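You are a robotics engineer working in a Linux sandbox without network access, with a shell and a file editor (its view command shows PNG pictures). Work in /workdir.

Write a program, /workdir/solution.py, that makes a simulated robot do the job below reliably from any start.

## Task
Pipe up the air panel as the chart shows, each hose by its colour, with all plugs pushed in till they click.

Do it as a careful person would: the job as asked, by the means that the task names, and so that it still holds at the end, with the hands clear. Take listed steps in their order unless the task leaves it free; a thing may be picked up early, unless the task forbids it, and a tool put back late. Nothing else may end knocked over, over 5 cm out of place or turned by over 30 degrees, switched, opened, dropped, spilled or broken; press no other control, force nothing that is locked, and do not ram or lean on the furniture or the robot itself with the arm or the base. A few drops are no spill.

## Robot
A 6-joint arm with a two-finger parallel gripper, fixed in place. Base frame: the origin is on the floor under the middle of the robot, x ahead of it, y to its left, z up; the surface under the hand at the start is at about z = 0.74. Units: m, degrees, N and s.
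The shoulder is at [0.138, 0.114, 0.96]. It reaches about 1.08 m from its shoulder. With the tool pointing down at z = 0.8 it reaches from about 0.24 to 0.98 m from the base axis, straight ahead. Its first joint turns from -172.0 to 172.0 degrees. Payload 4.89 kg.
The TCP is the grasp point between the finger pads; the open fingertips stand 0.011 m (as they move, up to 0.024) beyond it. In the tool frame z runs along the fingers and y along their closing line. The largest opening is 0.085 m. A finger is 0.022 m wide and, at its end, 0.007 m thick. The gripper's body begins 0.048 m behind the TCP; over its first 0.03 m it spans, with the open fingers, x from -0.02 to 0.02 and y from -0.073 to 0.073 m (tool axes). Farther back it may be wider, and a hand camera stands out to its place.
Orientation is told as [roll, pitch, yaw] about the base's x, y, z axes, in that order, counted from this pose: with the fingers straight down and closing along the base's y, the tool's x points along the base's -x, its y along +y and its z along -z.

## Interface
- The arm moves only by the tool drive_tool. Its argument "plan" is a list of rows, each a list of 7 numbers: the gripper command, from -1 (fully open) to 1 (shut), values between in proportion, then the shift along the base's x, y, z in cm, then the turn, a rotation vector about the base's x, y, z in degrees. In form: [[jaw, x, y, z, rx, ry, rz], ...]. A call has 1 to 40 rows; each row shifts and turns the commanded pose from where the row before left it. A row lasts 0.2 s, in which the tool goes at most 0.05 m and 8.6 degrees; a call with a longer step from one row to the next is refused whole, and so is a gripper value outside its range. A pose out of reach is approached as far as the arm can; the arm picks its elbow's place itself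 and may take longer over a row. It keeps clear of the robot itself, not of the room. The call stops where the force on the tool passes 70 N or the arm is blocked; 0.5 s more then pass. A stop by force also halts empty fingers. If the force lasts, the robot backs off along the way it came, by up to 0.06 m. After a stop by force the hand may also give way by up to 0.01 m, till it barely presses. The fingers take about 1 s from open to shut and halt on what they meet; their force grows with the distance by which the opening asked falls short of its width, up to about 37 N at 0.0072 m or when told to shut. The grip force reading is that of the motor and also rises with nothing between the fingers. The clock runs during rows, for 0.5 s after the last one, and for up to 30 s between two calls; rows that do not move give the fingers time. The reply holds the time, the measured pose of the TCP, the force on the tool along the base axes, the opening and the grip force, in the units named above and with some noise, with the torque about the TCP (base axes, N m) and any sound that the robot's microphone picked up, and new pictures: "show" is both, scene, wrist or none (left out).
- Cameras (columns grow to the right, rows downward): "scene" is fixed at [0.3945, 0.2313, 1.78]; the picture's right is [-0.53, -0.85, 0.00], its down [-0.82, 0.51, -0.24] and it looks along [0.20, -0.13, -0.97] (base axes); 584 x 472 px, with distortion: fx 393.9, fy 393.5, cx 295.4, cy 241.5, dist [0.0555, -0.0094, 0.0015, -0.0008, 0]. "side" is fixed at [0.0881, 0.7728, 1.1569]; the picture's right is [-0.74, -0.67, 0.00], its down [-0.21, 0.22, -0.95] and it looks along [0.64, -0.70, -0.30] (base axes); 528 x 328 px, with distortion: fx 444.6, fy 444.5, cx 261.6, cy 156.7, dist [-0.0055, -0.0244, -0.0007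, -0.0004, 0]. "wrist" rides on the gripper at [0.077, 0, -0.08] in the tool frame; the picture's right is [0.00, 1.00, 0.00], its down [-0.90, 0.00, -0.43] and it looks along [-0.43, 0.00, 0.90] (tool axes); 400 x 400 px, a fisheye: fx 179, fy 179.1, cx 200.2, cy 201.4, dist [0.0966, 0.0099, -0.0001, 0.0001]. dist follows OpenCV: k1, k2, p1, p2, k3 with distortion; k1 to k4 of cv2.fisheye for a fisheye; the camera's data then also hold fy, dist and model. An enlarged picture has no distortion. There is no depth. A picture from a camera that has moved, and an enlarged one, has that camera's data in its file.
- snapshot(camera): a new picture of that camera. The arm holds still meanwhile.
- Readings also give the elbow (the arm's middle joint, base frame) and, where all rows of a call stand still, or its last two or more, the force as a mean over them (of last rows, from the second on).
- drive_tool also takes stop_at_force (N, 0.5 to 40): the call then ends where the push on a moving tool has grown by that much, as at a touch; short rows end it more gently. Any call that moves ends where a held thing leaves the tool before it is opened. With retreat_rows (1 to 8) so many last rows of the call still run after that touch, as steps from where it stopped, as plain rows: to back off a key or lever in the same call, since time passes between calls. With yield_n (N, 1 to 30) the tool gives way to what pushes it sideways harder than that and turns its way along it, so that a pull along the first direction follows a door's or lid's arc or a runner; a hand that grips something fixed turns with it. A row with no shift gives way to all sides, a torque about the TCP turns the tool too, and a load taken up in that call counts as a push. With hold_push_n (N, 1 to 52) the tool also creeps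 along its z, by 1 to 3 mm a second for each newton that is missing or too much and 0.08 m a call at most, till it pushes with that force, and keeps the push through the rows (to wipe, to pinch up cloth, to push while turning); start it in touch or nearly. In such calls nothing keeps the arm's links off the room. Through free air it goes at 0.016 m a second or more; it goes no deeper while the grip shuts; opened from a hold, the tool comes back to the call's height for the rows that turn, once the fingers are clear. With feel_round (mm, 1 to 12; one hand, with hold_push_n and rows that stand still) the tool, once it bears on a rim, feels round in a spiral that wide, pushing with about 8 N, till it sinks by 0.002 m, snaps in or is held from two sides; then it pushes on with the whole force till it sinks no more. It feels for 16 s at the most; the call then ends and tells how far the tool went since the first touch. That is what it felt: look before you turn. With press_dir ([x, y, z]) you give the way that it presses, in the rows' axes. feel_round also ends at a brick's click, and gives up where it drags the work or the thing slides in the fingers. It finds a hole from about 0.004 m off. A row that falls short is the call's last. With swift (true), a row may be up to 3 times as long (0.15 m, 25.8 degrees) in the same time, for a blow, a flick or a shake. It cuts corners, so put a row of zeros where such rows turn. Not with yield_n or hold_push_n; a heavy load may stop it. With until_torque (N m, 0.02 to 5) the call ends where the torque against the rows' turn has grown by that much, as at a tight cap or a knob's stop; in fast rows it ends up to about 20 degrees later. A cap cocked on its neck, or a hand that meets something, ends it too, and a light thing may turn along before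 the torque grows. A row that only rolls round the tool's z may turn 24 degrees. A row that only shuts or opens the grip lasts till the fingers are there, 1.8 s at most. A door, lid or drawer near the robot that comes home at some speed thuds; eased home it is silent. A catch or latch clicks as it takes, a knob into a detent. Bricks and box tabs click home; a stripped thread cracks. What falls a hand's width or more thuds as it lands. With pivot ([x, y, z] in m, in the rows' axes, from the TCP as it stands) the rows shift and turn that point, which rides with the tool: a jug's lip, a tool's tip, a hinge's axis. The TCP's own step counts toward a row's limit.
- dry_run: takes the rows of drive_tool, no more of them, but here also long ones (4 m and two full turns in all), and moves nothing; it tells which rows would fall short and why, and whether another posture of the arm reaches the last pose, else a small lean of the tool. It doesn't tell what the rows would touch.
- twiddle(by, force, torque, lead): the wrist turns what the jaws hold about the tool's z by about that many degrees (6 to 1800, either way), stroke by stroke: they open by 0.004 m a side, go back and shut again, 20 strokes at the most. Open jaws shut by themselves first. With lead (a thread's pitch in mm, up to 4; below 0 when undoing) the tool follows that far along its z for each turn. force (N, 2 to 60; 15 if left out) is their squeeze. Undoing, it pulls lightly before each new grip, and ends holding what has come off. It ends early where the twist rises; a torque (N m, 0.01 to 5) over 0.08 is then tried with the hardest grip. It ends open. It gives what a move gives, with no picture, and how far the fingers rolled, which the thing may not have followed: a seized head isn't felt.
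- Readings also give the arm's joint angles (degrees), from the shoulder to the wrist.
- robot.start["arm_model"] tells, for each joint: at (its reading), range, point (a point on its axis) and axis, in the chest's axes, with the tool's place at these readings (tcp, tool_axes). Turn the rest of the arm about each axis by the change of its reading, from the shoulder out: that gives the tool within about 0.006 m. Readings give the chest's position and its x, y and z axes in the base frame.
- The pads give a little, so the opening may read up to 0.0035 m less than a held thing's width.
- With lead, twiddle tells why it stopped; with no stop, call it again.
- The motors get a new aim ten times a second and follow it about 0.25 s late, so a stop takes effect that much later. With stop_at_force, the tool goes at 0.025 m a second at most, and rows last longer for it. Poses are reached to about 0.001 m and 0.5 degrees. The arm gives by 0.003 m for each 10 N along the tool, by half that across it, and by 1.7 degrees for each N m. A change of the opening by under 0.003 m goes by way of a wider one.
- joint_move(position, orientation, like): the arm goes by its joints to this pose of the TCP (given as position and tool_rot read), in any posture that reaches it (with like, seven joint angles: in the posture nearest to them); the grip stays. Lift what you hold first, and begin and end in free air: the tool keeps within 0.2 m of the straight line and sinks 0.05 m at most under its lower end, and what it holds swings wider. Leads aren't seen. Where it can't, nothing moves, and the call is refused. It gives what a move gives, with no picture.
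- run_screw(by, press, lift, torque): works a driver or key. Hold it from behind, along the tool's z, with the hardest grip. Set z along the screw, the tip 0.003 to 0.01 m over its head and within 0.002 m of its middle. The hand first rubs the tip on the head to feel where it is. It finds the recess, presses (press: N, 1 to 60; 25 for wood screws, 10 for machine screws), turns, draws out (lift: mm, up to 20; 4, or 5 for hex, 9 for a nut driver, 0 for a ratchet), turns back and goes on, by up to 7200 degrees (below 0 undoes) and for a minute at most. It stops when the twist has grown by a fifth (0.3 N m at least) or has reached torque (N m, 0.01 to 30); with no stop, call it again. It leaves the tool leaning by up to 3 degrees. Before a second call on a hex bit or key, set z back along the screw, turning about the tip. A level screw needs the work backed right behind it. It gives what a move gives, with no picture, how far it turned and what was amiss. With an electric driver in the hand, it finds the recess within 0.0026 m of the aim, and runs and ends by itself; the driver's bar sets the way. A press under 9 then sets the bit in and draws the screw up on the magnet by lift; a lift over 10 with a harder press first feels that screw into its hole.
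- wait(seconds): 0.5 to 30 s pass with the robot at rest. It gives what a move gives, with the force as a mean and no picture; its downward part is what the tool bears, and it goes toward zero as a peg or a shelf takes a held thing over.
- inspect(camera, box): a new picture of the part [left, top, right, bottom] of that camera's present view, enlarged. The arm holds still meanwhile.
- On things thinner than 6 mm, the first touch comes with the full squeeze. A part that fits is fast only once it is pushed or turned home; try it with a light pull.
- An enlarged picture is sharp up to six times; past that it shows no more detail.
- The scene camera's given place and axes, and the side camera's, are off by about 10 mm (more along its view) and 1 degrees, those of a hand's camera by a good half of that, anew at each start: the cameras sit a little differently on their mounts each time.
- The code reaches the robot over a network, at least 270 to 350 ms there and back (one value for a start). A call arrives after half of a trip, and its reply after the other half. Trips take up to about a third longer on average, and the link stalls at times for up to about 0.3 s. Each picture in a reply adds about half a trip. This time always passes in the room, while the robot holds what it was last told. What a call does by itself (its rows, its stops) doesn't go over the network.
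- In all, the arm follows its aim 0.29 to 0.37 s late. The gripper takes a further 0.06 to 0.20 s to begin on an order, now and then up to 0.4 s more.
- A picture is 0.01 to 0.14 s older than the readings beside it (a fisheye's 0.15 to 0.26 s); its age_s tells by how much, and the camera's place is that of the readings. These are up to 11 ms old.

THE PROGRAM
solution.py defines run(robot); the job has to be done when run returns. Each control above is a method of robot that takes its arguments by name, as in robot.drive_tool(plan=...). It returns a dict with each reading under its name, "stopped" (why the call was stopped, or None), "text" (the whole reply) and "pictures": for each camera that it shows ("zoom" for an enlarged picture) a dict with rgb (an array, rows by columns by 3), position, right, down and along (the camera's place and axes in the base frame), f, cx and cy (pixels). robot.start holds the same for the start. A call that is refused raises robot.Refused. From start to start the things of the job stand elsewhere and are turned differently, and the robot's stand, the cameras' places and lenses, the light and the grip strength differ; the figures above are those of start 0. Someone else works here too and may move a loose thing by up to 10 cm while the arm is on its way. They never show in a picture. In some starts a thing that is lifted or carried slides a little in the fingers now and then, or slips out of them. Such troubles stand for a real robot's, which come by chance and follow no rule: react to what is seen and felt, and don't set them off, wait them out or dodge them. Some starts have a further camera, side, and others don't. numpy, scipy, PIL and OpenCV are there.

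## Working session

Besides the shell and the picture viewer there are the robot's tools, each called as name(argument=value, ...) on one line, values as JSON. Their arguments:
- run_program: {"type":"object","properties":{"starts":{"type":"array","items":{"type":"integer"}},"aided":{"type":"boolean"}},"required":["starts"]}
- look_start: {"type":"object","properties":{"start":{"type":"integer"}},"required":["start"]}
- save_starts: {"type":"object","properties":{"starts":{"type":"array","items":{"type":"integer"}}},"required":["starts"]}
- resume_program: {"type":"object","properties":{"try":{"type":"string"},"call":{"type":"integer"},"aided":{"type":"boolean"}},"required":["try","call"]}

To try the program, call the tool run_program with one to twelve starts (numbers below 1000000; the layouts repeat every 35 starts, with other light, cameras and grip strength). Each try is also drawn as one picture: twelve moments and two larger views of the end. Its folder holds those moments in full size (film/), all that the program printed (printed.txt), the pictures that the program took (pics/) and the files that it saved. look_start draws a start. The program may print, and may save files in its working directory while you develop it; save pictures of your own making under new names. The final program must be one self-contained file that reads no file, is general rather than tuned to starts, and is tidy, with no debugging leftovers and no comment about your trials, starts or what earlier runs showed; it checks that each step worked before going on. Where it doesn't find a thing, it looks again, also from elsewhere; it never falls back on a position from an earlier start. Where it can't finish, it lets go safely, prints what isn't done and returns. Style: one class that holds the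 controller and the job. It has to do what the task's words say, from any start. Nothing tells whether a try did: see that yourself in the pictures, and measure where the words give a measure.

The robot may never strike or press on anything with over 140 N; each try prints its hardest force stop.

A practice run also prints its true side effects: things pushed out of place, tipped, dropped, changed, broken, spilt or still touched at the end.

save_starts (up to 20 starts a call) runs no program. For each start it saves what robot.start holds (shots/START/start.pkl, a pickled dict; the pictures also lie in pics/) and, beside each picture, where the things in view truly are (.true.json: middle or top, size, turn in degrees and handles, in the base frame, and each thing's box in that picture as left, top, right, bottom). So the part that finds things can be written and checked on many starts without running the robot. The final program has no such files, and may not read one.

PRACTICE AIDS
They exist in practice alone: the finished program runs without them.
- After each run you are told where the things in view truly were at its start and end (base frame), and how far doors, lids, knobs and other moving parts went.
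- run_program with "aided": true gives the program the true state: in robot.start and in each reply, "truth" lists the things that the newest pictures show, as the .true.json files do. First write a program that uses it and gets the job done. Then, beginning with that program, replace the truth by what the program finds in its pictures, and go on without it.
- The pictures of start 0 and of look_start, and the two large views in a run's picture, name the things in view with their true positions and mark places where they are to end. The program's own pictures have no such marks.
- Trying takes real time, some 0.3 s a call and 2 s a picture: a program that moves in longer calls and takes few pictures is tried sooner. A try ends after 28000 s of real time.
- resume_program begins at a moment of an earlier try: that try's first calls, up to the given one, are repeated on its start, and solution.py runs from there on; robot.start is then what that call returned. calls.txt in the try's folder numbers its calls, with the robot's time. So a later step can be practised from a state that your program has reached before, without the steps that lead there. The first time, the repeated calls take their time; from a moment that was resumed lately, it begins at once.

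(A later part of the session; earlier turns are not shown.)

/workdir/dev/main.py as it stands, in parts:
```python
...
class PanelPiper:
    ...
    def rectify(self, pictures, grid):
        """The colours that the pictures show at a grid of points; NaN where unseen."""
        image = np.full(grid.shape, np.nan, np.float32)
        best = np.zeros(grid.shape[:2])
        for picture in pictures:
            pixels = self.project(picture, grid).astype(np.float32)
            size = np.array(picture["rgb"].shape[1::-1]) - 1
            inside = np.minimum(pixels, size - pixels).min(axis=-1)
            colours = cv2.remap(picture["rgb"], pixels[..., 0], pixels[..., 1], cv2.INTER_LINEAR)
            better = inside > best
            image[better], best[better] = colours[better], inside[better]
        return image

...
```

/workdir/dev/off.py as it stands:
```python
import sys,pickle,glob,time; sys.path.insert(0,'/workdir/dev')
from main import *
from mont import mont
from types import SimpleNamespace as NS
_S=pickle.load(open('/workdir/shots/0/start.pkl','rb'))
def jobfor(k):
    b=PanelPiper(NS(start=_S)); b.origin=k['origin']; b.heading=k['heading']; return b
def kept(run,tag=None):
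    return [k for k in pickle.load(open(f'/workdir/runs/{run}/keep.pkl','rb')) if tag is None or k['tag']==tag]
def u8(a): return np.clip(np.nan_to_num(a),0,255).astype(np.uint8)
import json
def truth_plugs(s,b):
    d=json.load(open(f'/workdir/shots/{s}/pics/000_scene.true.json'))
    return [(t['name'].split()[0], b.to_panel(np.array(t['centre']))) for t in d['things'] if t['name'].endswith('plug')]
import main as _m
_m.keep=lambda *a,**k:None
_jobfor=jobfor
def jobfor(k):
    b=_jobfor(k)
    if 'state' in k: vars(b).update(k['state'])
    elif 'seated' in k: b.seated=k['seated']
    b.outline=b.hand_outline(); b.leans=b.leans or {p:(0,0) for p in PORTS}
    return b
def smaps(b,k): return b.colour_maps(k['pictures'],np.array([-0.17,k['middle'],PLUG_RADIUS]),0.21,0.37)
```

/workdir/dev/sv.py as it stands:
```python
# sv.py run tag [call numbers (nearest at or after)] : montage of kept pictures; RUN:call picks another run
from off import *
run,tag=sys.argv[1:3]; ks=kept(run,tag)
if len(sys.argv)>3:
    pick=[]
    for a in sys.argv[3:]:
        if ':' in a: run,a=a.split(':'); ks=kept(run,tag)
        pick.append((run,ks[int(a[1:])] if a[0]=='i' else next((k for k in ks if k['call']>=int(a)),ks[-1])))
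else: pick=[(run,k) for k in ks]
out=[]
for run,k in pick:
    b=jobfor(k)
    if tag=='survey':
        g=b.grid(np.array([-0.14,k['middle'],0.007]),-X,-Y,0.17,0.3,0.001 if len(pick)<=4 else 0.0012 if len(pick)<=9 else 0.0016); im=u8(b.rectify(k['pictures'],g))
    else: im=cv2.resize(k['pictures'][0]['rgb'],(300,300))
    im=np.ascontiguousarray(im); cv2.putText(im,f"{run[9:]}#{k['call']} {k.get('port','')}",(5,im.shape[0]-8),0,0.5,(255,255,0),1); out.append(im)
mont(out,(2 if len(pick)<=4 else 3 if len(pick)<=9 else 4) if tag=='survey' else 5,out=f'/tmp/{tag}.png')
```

run_program(starts=[59,61,62,63,64,65,67,68,69,49], aided=true)

```text
start 59: the program ran to its end; ended at 634 s after 245 calls; force stops 0; side effects: none; picture: runs/021_start59/film.png
truly, at the start (base frame, m): black air hose middle [0.675, 0.609, 0.742]; black hose plug middle [0.676, 0.471, 0.747], turned 16.0 degrees; black hose plug middle [0.73, 0.482, 0.747], turned 29.0 degrees; black air hose middle [0.699, 0.474, 0.744]; black hose plug middle [0.641, 0.35, 0.747], turned -9.0 degrees; black hose plug middle [0.696, 0.337, 0.747], turned -8.0 degrees; blue air hose middle [0.602, -0.107, 0.742]; blue hose plug middle [0.608, 0.032, 0.747], turned 177.0 degrees; blue hose plug middle [0.662, 0.018, 0.747], turned 176.0 degrees; white air hose middle [0.658, 0.13, 0.743]; white hose plug middle [0.639, 0.211, 0.747], turned -40.0 degrees; white hose plug middle [0.695, 0.212, 0.747], turned -158.0 degrees; blue air hose middle [0.696, -0.054, 0.742]; blue hose plug middle [0.682, 0.088, 0.747], turned -143.0 degrees; blue hose plug middle [0.736, 0.073, 0.747], turned 170.0 degrees; red air hose middle [0.788, 0.317, 0.746]
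truly, at the end (base frame, m): black air hose middle [0.699, 0.395, 0.756]; black hose plug middle [0.824, 0.283, 0.78], turned -96.0 degrees; black hose plug middle [0.824, 0.495, 0.78], turned -93.0 degrees; black air hose middle [0.718, 0.406, 0.758]; black hose plug middle [0.824, 0.241, 0.78], turned -97.0 degrees; black hose plug middle [0.824, 0.57, 0.78], turned -91.0 degrees; blue air hose middle [0.723, 0.026, 0.764]; blue hose plug middle [0.824, 0.199, 0.78], turned -63.0 degrees; blue hose plug middle [0.824, -0.145, 0.78], turned 94.0 degrees; white air hose middle [0.747, 0.101, 0.765]; white hose plug middle [0.824, 0.157, 0.78], turned 92.0 degrees; white hose plug middle [0.824, 0.035, 0.78], turned 92.0 degrees; blue air hose middle [0.695, 0.023, 0.757]; blue hose plug middle [0.824, 0.115, 0.78], turned 136.0 degrees; blue hose plug middle [0.824, -0.04, 0.78], turned 99.0 degrees; red air hose middle [0.769, 0.36, 0.759]
All hoses are plugged in.

start 61: the program ran to its end; ended at 735 s after 271 calls; force stops 0; side effects: none; picture: runs/021_start61/film.png
truly, at the start (base frame, m): black air hose middle [0.69, 0.437, 0.742]; black hose plug middle [0.592, 0.34, 0.747], turned 11.0 degrees; black hose plug middle [0.638, 0.309, 0.747], turned -2.0 degrees; black air hose middle [0.733, 0.538, 0.744]; black hose plug middle [0.727, 0.4, 0.747], turned -17.0 degrees; black hose plug middle [0.78, 0.408, 0.747], turned 29.0 degrees; blue air hose middle [0.582, -0.11, 0.742]; blue hose plug middle [0.591, 0.029, 0.747], turned 169.0 degrees; blue hose plug middle [0.645, 0.014, 0.747], turned 177.0 degrees; white air hose middle [0.595, 0.099, 0.743]; white hose plug middle [0.586, 0.186, 0.747], turned -87.0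 degrees; white hose plug middle [0.64, 0.174, 0.747], turned -113.0 degrees; blue air hose middle [0.783, -0.2, 0.742]; blue hose plug middle [0.72, -0.077, 0.747], turned -154.0 degrees; blue hose plug middle [0.774, -0.062, 0.747], turned -155.0 degrees; red air hose middle [0.776, 0.281, 0.746]
truly, at the end (base frame, m): black air hose middle [0.743, 0.362, 0.762]; black hose plug middle [0.824, 0.191, 0.78], turned 92.0 degrees; black hose plug middle [0.824, 0.52, 0.78], turned -90.0 degrees; black air hose middle [0.7, 0.345, 0.756]; black hose plug middle [0.824, 0.233, 0.78], turned 96.0 degrees; black hose plug middle [0.824, 0.445, 0.78], turned 97.0 degrees; blue air hose middle [0.724, -0.023, 0.763]; blue hose plug middle [0.824, 0.149, 0.78], turned -95.0 degrees; blue hose plug middle [0.824, -0.195, 0.78], turned 88.0 degrees; white air hose middle [0.746, 0.045, 0.767]; white hose plug middle [0.824, 0.107, 0.78], turned 98.0 degrees; white hose plug middle [0.824, -0.015, 0.78], turned 69.0 degrees; blue air hose middle [0.693, -0.012, 0.758]; blue hose plug middle [0.824, 0.065, 0.78], turned 82.0 degrees; blue hose plug middle [0.824, -0.09, 0.78], turned -97.0 degrees; red air hose middle [0.769, 0.313, 0.757]
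All hoses are plugged in.

start 62: the program ran to its end; ended at 692 s after 257 calls; force stops 0; side effects: none; picture: runs/021_start62/film.png
truly, at the start (base frame, m): black air hose middle [0.672, 0.455, 0.743]; black hose plug middle [0.614, 0.33, 0.747], turned 163.0 degrees; black hose plug middle [0.668, 0.317, 0.747], turned 166.0 degrees; black air hose middle [0.736, 0.542, 0.744]; black hose plug middle [0.75, 0.418, 0.747], turned 25.0 degrees; black hose plug middle [0.793, 0.407, 0.747], turned 16.0 degrees; blue air hose middle [0.544, -0.153, 0.731]; blue hose plug middle [0.583, -0.021, 0.747], turned 149.0 degrees; blue hose plug middle [0.632, -0.05, 0.747], turned 148.0 degrees; white air hose middle [0.687, 0.068, 0.743]; white hose plug middle [0.65, 0.147, 0.747], turned -60.0 degrees; white hose plug middle [0.706, 0.153, 0.747], turned -93.0 degrees; blue air hose middle [0.739, -0.075, 0.743]; blue hose plug middle [0.674, 0.048, 0.747], turned 148.0 degrees; blue hose plug middle [0.727, 0.064, 0.747], turned -136.0 degrees; red air hose middle [0.768, 0.29, 0.746]
truly, at the end (base frame, m): black air hose middle [0.72, 0.357, 0.76]; black hose plug middle [0.824, 0.191, 0.78], turned -89.0 degrees; black hose plug middle [0.824, 0.52, 0.78], turned -90.0 degrees; black air hose middle [0.717, 0.336, 0.759]; black hose plug middle [0.824, 0.445, 0.78], turned 81.0 degrees; black hose plug middle [0.824, 0.233, 0.78], turned 91.0 degrees; blue air hose middle [0.709, -0.019, 0.773]; blue hose plug middle [0.824, 0.065, 0.78], turned -57.0 degrees; blue hose plug middle [0.824, -0.09, 0.78], turned 90.0 degrees; white air hose middle [0.748, 0.043, 0.761]; white hose plug middle [0.824, 0.107, 0.78], turned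 91.0 degrees; white hose plug middle [0.824, -0.015, 0.78], turned -93.0 degrees; blue air hose middle [0.724, -0.021, 0.79]; blue hose plug middle [0.824, 0.149, 0.78], turned -74.0 degrees; blue hose plug middle [0.824, -0.195, 0.78], turned -93.0 degrees; red air hose middle [0.769, 0.314, 0.756]
All hoses are plugged in.

start 63: the program ran to its end; ended at 699 s after 257 calls; force stops 0; side effects: none; picture: runs/021_start63/film.png
truly, at the start (base frame, m): black air hose middle [0.616, 0.566, 0.743]; black hose plug middle [0.58, 0.437, 0.747], turned -12.0 degrees; black hose plug middle [0.63, 0.425, 0.747], turned 4.0 degrees; black air hose middle [0.58, 0.432, 0.742]; black hose plug middle [0.511, 0.312, 0.747], turned 150.0 degrees; black hose plug middle [0.564, 0.293, 0.747], turned 2.0 degrees; blue air hose middle [0.511, -0.178, 0.742]; blue hose plug middle [0.503, -0.039, 0.747], turned -178.0 degrees; blue hose plug middle [0.558, -0.047, 0.747], turned -179.0 degrees; white air hose middle [0.483, 0.083, 0.743]; white hose plug middle [0.498, 0.169, 0.747], turned -109.0 degrees; white hose plug middle [0.547, 0.142, 0.747], turned -156.0 degrees; blue air hose middle [0.693, -0.149, 0.742]; blue hose plug middle [0.622, -0.034, 0.747], turned -147.0 degrees; blue hose plug middle [0.672, -0.009, 0.747], turned -148.0 degrees; red air hose middle [0.672, 0.261, 0.75]
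truly, at the end (base frame, m): black air hose middle [0.603, 0.349, 0.757]; black hose plug middle [0.724, 0.233, 0.78], turned 88.0 degrees; black hose plug middle [0.724, 0.445, 0.78], turned 87.0 degrees; black air hose middle [0.619, 0.359, 0.763]; black hose plug middle [0.724, 0.191, 0.78], turned -106.0 degrees; black hose plug middle [0.724, 0.52, 0.78], turned 128.0 degrees; blue air hose middle [0.624, -0.022, 0.762]; blue hose plug middle [0.724, 0.149, 0.78], turned -94.0 degrees; blue hose plug middle [0.724, -0.195, 0.78], turned 95.0 degrees; white air hose middle [0.646, 0.045, 0.769]; white hose plug middle [0.724, 0.107, 0.78], turned 93.0 degrees; white hose plug middle [0.724, -0.015, 0.78], turned -162.0 degrees; blue air hose middle [0.595, -0.004, 0.756]; blue hose plug middle [0.724, 0.065, 0.78], turned 102.0 degrees; blue hose plug middle [0.724, -0.09, 0.78], turned -98.0 degrees; red air hose middle [0.666, 0.314, 0.763]
All hoses are plugged in.

start 64: the program ran to its end; ended at 1232 s after 519 calls; force stops 0; side effects: none; picture: runs/021_start64/film.png
truly, at the start (base frame, m): black air hose middle [0.674, 0.471, 0.744]; black hose plug middle [0.602, 0.352, 0.747], turned 157.0 degrees; black hose plug middle [0.653, 0.335, 0.747], turned 162.0 degrees; black air hose middle [0.733, 0.459, 0.742]; black hose plug middle [0.712, 0.322, 0.747], turned -1.0 degrees; black hose plug middle [0.766, 0.325, 0.747], turned 166.0 degrees; blue air hose middle [0.623, -0.139, 0.742]; blue hose plug middle [0.583, -0.007, 0.747], turned -164.0 degrees; blue hose plug middle [0.639, -0.002, 0.747], turned -165.0 degrees; white air hose middle [0.679, 0.095, 0.743]; white hose plug middle [0.65, 0.177, 0.747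], turned -54.0 degrees; white hose plug middle [0.706, 0.178, 0.747], turned -120.0 degrees; blue air hose middle [0.767, -0.085, 0.742]; blue hose plug middle [0.718, 0.045, 0.747], turned -155.0 degrees; blue hose plug middle [0.774, 0.054, 0.747], turned -160.0 degrees; red air hose middle [0.769, 0.306, 0.746]
truly, at the end (base frame, m): black air hose middle [0.72, 0.357, 0.761]; black hose plug middle [0.824, 0.191, 0.78], turned -84.0 degrees; black hose plug middle [0.824, 0.52, 0.78], turned -94.0 degrees; black air hose middle [0.699, 0.34, 0.756]; black hose plug middle [0.824, 0.233, 0.78], turned -65.0 degrees; black hose plug middle [0.824, 0.445, 0.78], turned -173.0 degrees; blue air hose middle [0.726, -0.025, 0.759]; blue hose plug middle [0.823, 0.148, 0.78], turned 99.0 degrees; blue hose plug middle [0.824, -0.195, 0.78], turned -108.0 degrees; white air hose middle [0.726, 0.009, 0.774]; white hose plug middle [0.822, -0.015, 0.781], turned 87.0 degrees; white hose plug middle [0.705, 0.105, 0.747], turned 10.0 degrees; blue air hose middle [0.695, -0.018, 0.754]; blue hose plug middle [0.824, 0.065, 0.78], turned -114.0 degrees; blue hose plug middle [0.824, -0.09, 0.78], turned 178.0 degrees; red air hose middle [0.782, 0.296, 0.754]
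Not done: no hose in 4.

start 65: the program ran to its end; ended at 589 s after 217 calls; force stops 0; side effects: none; picture: runs/021_start65/film.png
truly, at the start (base frame, m): black air hose middle [0.575, 0.588, 0.742]; black hose plug middle [0.487, 0.481, 0.747], turned -20.0 degrees; black hose plug middle [0.537, 0.455, 0.747], turned -18.0 degrees; black air hose middle [0.693, 0.692, 0.742]; black hose plug middle [0.646, 0.562, 0.747], turned -1.0 degrees; black hose plug middle [0.701, 0.554, 0.747], turned 1.0 degrees; blue air hose middle [0.616, 0.085, 0.742]; blue hose plug middle [0.594, 0.222, 0.747], turned -163.0 degrees; blue hose plug middle [0.65, 0.219, 0.747], turned -12.0 degrees; white air hose middle [0.512, 0.293, 0.743]; white hose plug middle [0.474, 0.371, 0.747], turned -45.0 degrees; white hose plug middle [0.529, 0.378, 0.747], turned -111.0 degrees; blue air hose middle [0.682, -0.004, 0.743]; blue hose plug middle [0.603, 0.109, 0.747], turned -161.0 degrees; blue hose plug middle [0.66, 0.135, 0.747], turned 14.0 degrees; red air hose middle [0.69, 0.416, 0.746]
truly, at the end (base frame, m): black air hose middle [0.62, 0.506, 0.76]; black hose plug middle [0.724, 0.341, 0.78], turned -76.0 degrees; black hose plug middle [0.724, 0.67, 0.78], turned -92.0 degrees; black air hose middle [0.617, 0.489, 0.757]; black hose plug middle [0.724, 0.595, 0.78], turned 24.0 degrees; black hose plug middle [0.724, 0.383, 0.78], turned 89.0 degrees; blue air hose middle [0.614, 0.095, 0.755]; blue hose plug middle [0.724, 0.215, 0.78], turned 74.0 degrees; blue hose plug middle [0.724, 0.06, 0.78], turned 100.0 degrees; white air hose middle [0.647, 0.195, 0.765]; white hose plug middle [0.724, 0.257, 0.78], turned 87.0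 degrees; white hose plug middle [0.724, 0.135, 0.78], turned -87.0 degrees; blue air hose middle [0.642, 0.111, 0.765]; blue hose plug middle [0.724, 0.299, 0.78], turned 84.0 degrees; blue hose plug middle [0.724, -0.045, 0.78], turned -92.0 degrees; red air hose middle [0.668, 0.461, 0.76]
All hoses are plugged in.

start 67: the program ran to its end; ended at 675 s after 259 calls; force stops 0; side effects: none; picture: runs/021_start67/film.png
truly, at the start (base frame, m): black air hose middle [0.536, 0.492, 0.742]; black hose plug middle [0.551, 0.354, 0.747], turned -172.0 degrees; black hose plug middle [0.604, 0.371, 0.747], turned 26.0 degrees; black air hose middle [0.738, 0.466, 0.742]; black hose plug middle [0.657, 0.36, 0.747], turned -31.0 degrees; black hose plug middle [0.703, 0.329, 0.747], turned -28.0 degrees; blue air hose middle [0.633, -0.232, 0.742]; blue hose plug middle [0.569, -0.109, 0.747], turned -48.0 degrees; blue hose plug middle [0.623, -0.094, 0.747], turned -159.0 degrees; white air hose middle [0.576, 0.017, 0.743]; white hose plug middle [0.578, 0.104, 0.747], turned -82.0 degrees; white hose plug middle [0.631, 0.085, 0.747], turned -152.0 degrees; blue air hose middle [0.588, -0.104, 0.745]; blue hose plug middle [0.579, 0.032, 0.747], turned 173.0 degrees; blue hose plug middle [0.634, 0.022, 0.747], turned -179.0 degrees; red air hose middle [0.71, 0.285, 0.746]
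truly, at the end (base frame, m): black air hose middle [0.67, 0.355, 0.759]; black hose plug middle [0.774, 0.191, 0.78], turned -96.0 degrees; black hose plug middle [0.774, 0.52, 0.78], turned -97.0 degrees; black air hose middle [0.649, 0.331, 0.757]; black hose plug middle [0.774, 0.233, 0.78], turned -92.0 degrees; black hose plug middle [0.774, 0.445, 0.78], turned -113.0 degrees; blue air hose middle [0.673, -0.023, 0.762]; blue hose plug middle [0.774, 0.149, 0.78], turned 74.0 degrees; blue hose plug middle [0.774, -0.195, 0.78], turned 100.0 degrees; white air hose middle [0.697, 0.045, 0.765]; white hose plug middle [0.774, 0.107, 0.78], turned 91.0 degrees; white hose plug middle [0.774, -0.015, 0.78], turned -139.0 degrees; blue air hose middle [0.659, -0.011, 0.756]; blue hose plug middle [0.774, 0.065, 0.78], turned 92.0 degrees; blue hose plug middle [0.774, -0.09, 0.78], turned 99.0 degrees; red air hose middle [0.719, 0.312, 0.759]
All hoses are plugged in.

start 68: the program ran to its end; ended at 730 s after 275 calls; force stops 0; side effects: none; picture: runs/021_start68/film.png
truly, at the start (base frame, m): black air hose middle [0.668, 0.659, 0.742]; black hose plug middle [0.583, 0.549, 0.747], turned -16.0 degrees; black hose plug middle [0.633, 0.525, 0.747], turned -14.0 degrees; black air hose middle [0.564, 0.544, 0.744]; black hose plug middle [0.575, 0.407, 0.747], turned 21.0 degrees; black hose plug middle [0.628, 0.424, 0.747], turned 22.0 degrees; blue air hose middle [0.563, -0.086, 0.742]; blue hose plug middle [0.532, 0.049, 0.747], turned -168.0 degrees; blue hose plug middle [0.588, 0.05, 0.747], turned -169.0 degrees; white air hose middle [0.568, 0.151, 0.743]; white hose plug middle [0.556, 0.238, 0.747],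 turned -64.0 degrees; white hose plug middle [0.611, 0.227, 0.747], turned -129.0 degrees; blue air hose middle [0.689, -0.08, 0.742]; blue hose plug middle [0.682, 0.059, 0.747], turned -178.0 degrees; blue hose plug middle [0.737, 0.05, 0.747], turned -179.0 degrees; red air hose middle [0.729, 0.382, 0.746]
truly, at the end (base frame, m): black air hose middle [0.649, 0.441, 0.758]; black hose plug middle [0.774, 0.333, 0.78], turned -115.0 degrees; black hose plug middle [0.774, 0.545, 0.78], turned -117.0 degrees; black air hose middle [0.668, 0.457, 0.76]; black hose plug middle [0.774, 0.291, 0.78], turned -78.0 degrees; black hose plug middle [0.774, 0.62, 0.78], turned -91.0 degrees; blue air hose middle [0.673, 0.078, 0.763]; blue hose plug middle [0.774, 0.249, 0.78], turned 86.0 degrees; blue hose plug middle [0.774, -0.095, 0.78], turned 93.0 degrees; white air hose middle [0.696, 0.145, 0.768]; white hose plug middle [0.774, 0.207, 0.78], turned 94.0 degrees; white hose plug middle [0.774, 0.085, 0.78], turned 94.0 degrees; blue air hose middle [0.644, 0.087, 0.755]; blue hose plug middle [0.774, 0.165, 0.78], turned -89.0 degrees; blue hose plug middle [0.774, 0.01, 0.78], turned -95.0 degrees; red air hose middle [0.719, 0.414, 0.756]
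All hoses are plugged in.

start 69: the program ran to its end; ended at 630 s after 231 calls; force stops 0; side effects: none; picture: runs/021_start69/film.png
truly, at the start (base frame, m): black air hose middle [0.623, 0.653, 0.742]; black hose plug middle [0.553, 0.533, 0.747], turned -11.0 degrees; black hose plug middle [0.606, 0.515, 0.747], turned -9.0 degrees; black air hose middle [0.733, 0.637, 0.742]; black hose plug middle [0.672, 0.513, 0.747], turned -7.0 degrees; black hose plug middle [0.726, 0.498, 0.747], turned -5.0 degrees; blue air hose middle [0.6, -0.017, 0.743]; blue hose plug middle [0.528, 0.103, 0.747], turned 19.0 degrees; blue hose plug middle [0.582, 0.12, 0.747], turned 20.0 degrees; white air hose middle [0.572, 0.256, 0.743]; white hose plug middle [0.553, 0.341, 0.747], turned -59.0 degrees; white hose plug middle [0.609, 0.335, 0.747], turned -124.0 degrees; blue air hose middle [0.669, -0.086, 0.743]; blue hose plug middle [0.704, 0.048, 0.747], turned 154.0 degrees; blue hose plug middle [0.755, 0.024, 0.747], turned -151.0 degrees; red air hose middle [0.739, 0.362, 0.746]
truly, at the end (base frame, m): black air hose middle [0.67, 0.456, 0.76]; black hose plug middle [0.774, 0.291, 0.78], turned -97.0 degrees; black hose plug middle [0.774, 0.62, 0.78], turned -93.0 degrees; black air hose middle [0.667, 0.439, 0.757]; black hose plug middle [0.774, 0.545, 0.78], turned -13.0 degrees; black hose plug middle [0.774, 0.333, 0.78], turned -92.0 degrees; blue air hose middle [0.678, 0.078, 0.766]; blue hose plug middle [0.774, 0.249, 0.78], turned 90.0 degrees; blue hose plug middle [0.774, -0.095, 0.78], turned -91.0 degrees; white air hose middle [0.696, 0.145, 0.767]; white hose plug middle [0.774, 0.207, 0.78], turned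 87.0 degrees; white hose plug middle [0.774, 0.085, 0.78], turned -91.0 degrees; blue air hose middle [0.684, 0.041, 0.759]; blue hose plug middle [0.774, 0.165, 0.78], turned -91.0 degrees; blue hose plug middle [0.774, 0.01, 0.78], turned -94.0 degrees; red air hose middle [0.718, 0.409, 0.759]
All hoses are plugged in.

start 49: the program ran to its end; ended at 670 s after 243 calls; force stops 0; side effects: none; picture: runs/021_start49/film.png
truly, at the start (base frame, m): black air hose middle [0.607, 0.666, 0.742]; black hose plug middle [0.613, 0.518, 0.747], turned 12.0 degrees; black hose plug middle [0.648, 0.549, 0.747], turned 4.0 degrees; black air hose middle [0.702, 0.593, 0.742]; black hose plug middle [0.707, 0.461, 0.747], turned -164.0 degrees; black hose plug middle [0.765, 0.463, 0.747], turned 28.0 degrees; blue air hose middle [0.576, -0.096, 0.742]; blue hose plug middle [0.613, 0.038, 0.747], turned 153.0 degrees; blue hose plug middle [0.663, 0.012, 0.747], turned 153.0 degrees; white air hose middle [0.677, 0.122, 0.743]; white hose plug middle [0.644, 0.203, 0.747], turned -49.0 degrees; white hose plug middle [0.699, 0.206, 0.747], turned -115.0 degrees; blue air hose middle [0.795, -0.025, 0.742]; blue hose plug middle [0.719, 0.078, 0.747], turned -130.0 degrees; blue hose plug middle [0.762, 0.114, 0.747], turned -134.0 degrees; red air hose middle [0.754, 0.395, 0.746]
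truly, at the end (base frame, m): black air hose middle [0.746, 0.456, 0.768]; black hose plug middle [0.824, 0.62, 0.78], turned -90.0 degrees; black hose plug middle [0.824, 0.291, 0.78], turned 90.0 degrees; black air hose middle [0.699, 0.442, 0.756]; black hose plug middle [0.824, 0.333, 0.78], turned -105.0 degrees; black hose plug middle [0.824, 0.545, 0.78], turned -92.0 degrees; blue air hose middle [0.725, 0.077, 0.76]; blue hose plug middle [0.824, 0.249, 0.78], turned -89.0 degrees; blue hose plug middle [0.824, -0.095, 0.78], turned 93.0 degrees; white air hose middle [0.745, 0.146, 0.771]; white hose plug middle [0.824, 0.207, 0.78], turned -78.0 degrees; white hose plug middle [0.824, 0.085, 0.78], turned -93.0 degrees; blue air hose middle [0.695, 0.102, 0.757]; blue hose plug middle [0.824, 0.165, 0.78], turned 118.0 degrees; blue hose plug middle [0.824, 0.01, 0.78], turned 118.0 degrees; red air hose middle [0.769, 0.411, 0.757]
All hoses are plugged in.
```

```bash
cd /workdir; python3 dev/an.py 021; grep -E "^white|^tug|^grip None|^seat" runs/021_start64/log.txt | sed 's/np.float32//g' | cut -c1-110 | sed -n '8,40p'
```

```text
021_start49 |IN|OUT tug34@38|OUT|(black) tug2@64|P|UP|DOWN|5|VAC|4|3 tug16@177|3|1|2
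021_start59 |IN|OUT|P|UP|DOWN tug2@89|DOWN|VAC|4|5|3 tug10@167 stop@172|3 tug14@179|3|1|2
021_start61 |IN|OUT|P|DOWN|VAC|4|(blue) tug2@119|UP|5 tug2@149|5|3|1 tug7@198 stop@203|2|1 tug11@226|1 tug8@240|1
021_start62 |IN|OUT|P|UP|(blue) tug2@87|DOWN tug2@101|DOWN|VAC|4|3 tug5@163 stop@168|3 tug8@175|5|3|1|2
021_start63 |IN tug19@22 stop@27|IN|OUT|P|UP|DOWN|5 tug2@117|5|VAC|4|3 tug5@179 stop@184|3 tug9@191 stop@196|3|1|2
021_start64 |IN|(black) tug2@36|(black) tug2@48|OUT|P|UP|DOWN|5|VAC unseen@145|3|VAC|4 tug10@182|4 tug2@189|4 tug7@203 stop@210 seat_gap_3_0.81_0.0018@215 stop@220|4 tug3@227 stop@234|4 tug5@241 stop@248|4 tug32@253 seat_gap_3_0.86_0.0025@258 stop@263|4 tug20@268|1|2|4 tug2@308 stop@315 seat_gap_3_0.82_0.0023@320 stop@325|4 tug30@330 stop@335 !pop@340 seat_lost_VAC_0.0_0.0048@342|VAC|4 tug7@360 stop@365|4 tug17@370|4 tug32@375|4 tug16@380|4 tug30@385|4 tug34@396|4 tug30@401|4 tug44@417|4 tug33@422|4 tug36@433|4|4 unseen@445|4 tug5@448 stop@455|4 tug38@462|4 tug43@472|4 tug28@477 stop@482|4 tug39@487|4 tug46@492 stop@499|4 tug2@504|4 tug42@509|4 tug16@514 Not_done:_no_hose_in_4.@519
021_start65 |IN|OUT|P|(white) tug2@71|UP|DOWN|VAC|4|5|3|1|2
021_start67 |IN|OUT|(black) tug2@52|P|UP|DOWN|VAC|4|5 tug5@149|5|3 tug2@179|3|1|2 tug10@228|2
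021_start68 |IN|OUT|P|UP|DOWN|5|(blue) tug2@119|VAC|4|3|1|2 tug5@200 stop@205|2 tug8@212 stop@217|2 tug3@222 stop@227|2 tug3@232|2 tug20@244|2
021_start69 |IN|OUT|P|UP tug2@73|UP|DOWN|5|(blue) tug2@133|VAC|4|3|1|2
white [([-0.186, -0.1], 92, (0.91)), ([-0.13, -0.101], 92, (0.93))]
white [('VAC', 0, 1.0), ([-0.079, -0.169], 56, (0.91))]
grip None
tug 10 [-0.12  -0.216  0.   ] 47 (0, 0) -> [-0.18  -0.246] plug to [-0.138 -0.2  ] 0.056
white [('VAC', 0, 1.0), ([-0.078, -0.168], 56, (0.93))]
grip None
tug 2 [-0.096 -0.193  0.   ] 51 (0, 0) -> [-0.136 -0.163] plug to [-0.118 -0.138] 0.065
white [('VAC', 0, 1.0), ([-0.12, -0.149], 82, (1.02))]
grip None
tug 7 [-0.131 -0.199  0.   ] 76 (0, 0) -> [-0.161 -0.199] plug to [-0.15  -0.149] 0.067
seat gap 3 0.81 0.0018
white [('VAC', 0, 1.0), ([-0.111, -0.159], 80, (1.02))]
grip None
tug 3 [-0.119 -0.193  0.   ] 70 (0, 0) -> [-0.149 -0.193] plug to [-0.141 -0.159] 0.067
white [('VAC', 0, 1.0), ([-0.111, -0.167], 80, (0.85))]
grip None
tug 5 [-0.12  -0.205  0.   ] 75 (0, 0) -> [-0.15  -0.205] plug to [-0.141 -0.167] 0.067
white [('VAC', 0, 1.0), ([-0.11, -0.167], 82, (0.97))]
tug 32 [-0.127 -0.272  0.   ] 17 (0, 0) -> [-0.087 -0.322] plug to [-0.088 -0.217] 0.026
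seat gap 3 0.86 0.0025
white [('VAC', 0, 1.0), ([-0.11, -0.16], 82, (0.99))]
tug 20 [-0.145 -0.255  0.   ] 51 (0, 0) -> [-0.145 -0.295] plug to [-0.115 -0.198] 0.04
white [('VAC', 0, 1.0), ([-0.111, -0.163], 82, (0.93))]
tug 2 [-0.118 -0.193  0.   ] 71 (0, 0) -> [-0.148 -0.193] plug to [-0.141 -0.163] 0.067
seat gap 3 0.82 0.0023
white [('VAC', 0, 1.0), ([-0.117, -0.161], 88, (0.89))]
tug 30 [-0.139 -0.284  0.   ] 0 (0, 0) -> [-0.079 -0.344] plug to [-0.093 -0.222] 0.027
seat lost VAC 0.0 0.0048
white [([-0.124, -0.166], 86, (1.02)), ([-0.09, -0.298], -22, (0.87))]
white [('VAC', 0, 1.0), ([-0.125, -0.166], 86, (0.96))]
grip None
tug 7 [-0.132 -0.212  0.   ] 76 (0, 0) -> [-0.132 -0.182] plug to [-0.125 -0.136] 0.067
white [('VAC', 0, 1.0), ([-0.122, -0.166], 94, (1.0))]
```

```bash
cd /workdir/dev && python3 sv.py 021_start64 survey 140 146 162 178 198 224 345 356 518; python3 sv.py 021_start64 hover 144 180 183 202 204 226 359 021_start68:199 211 221
```

```text
(no output)
```

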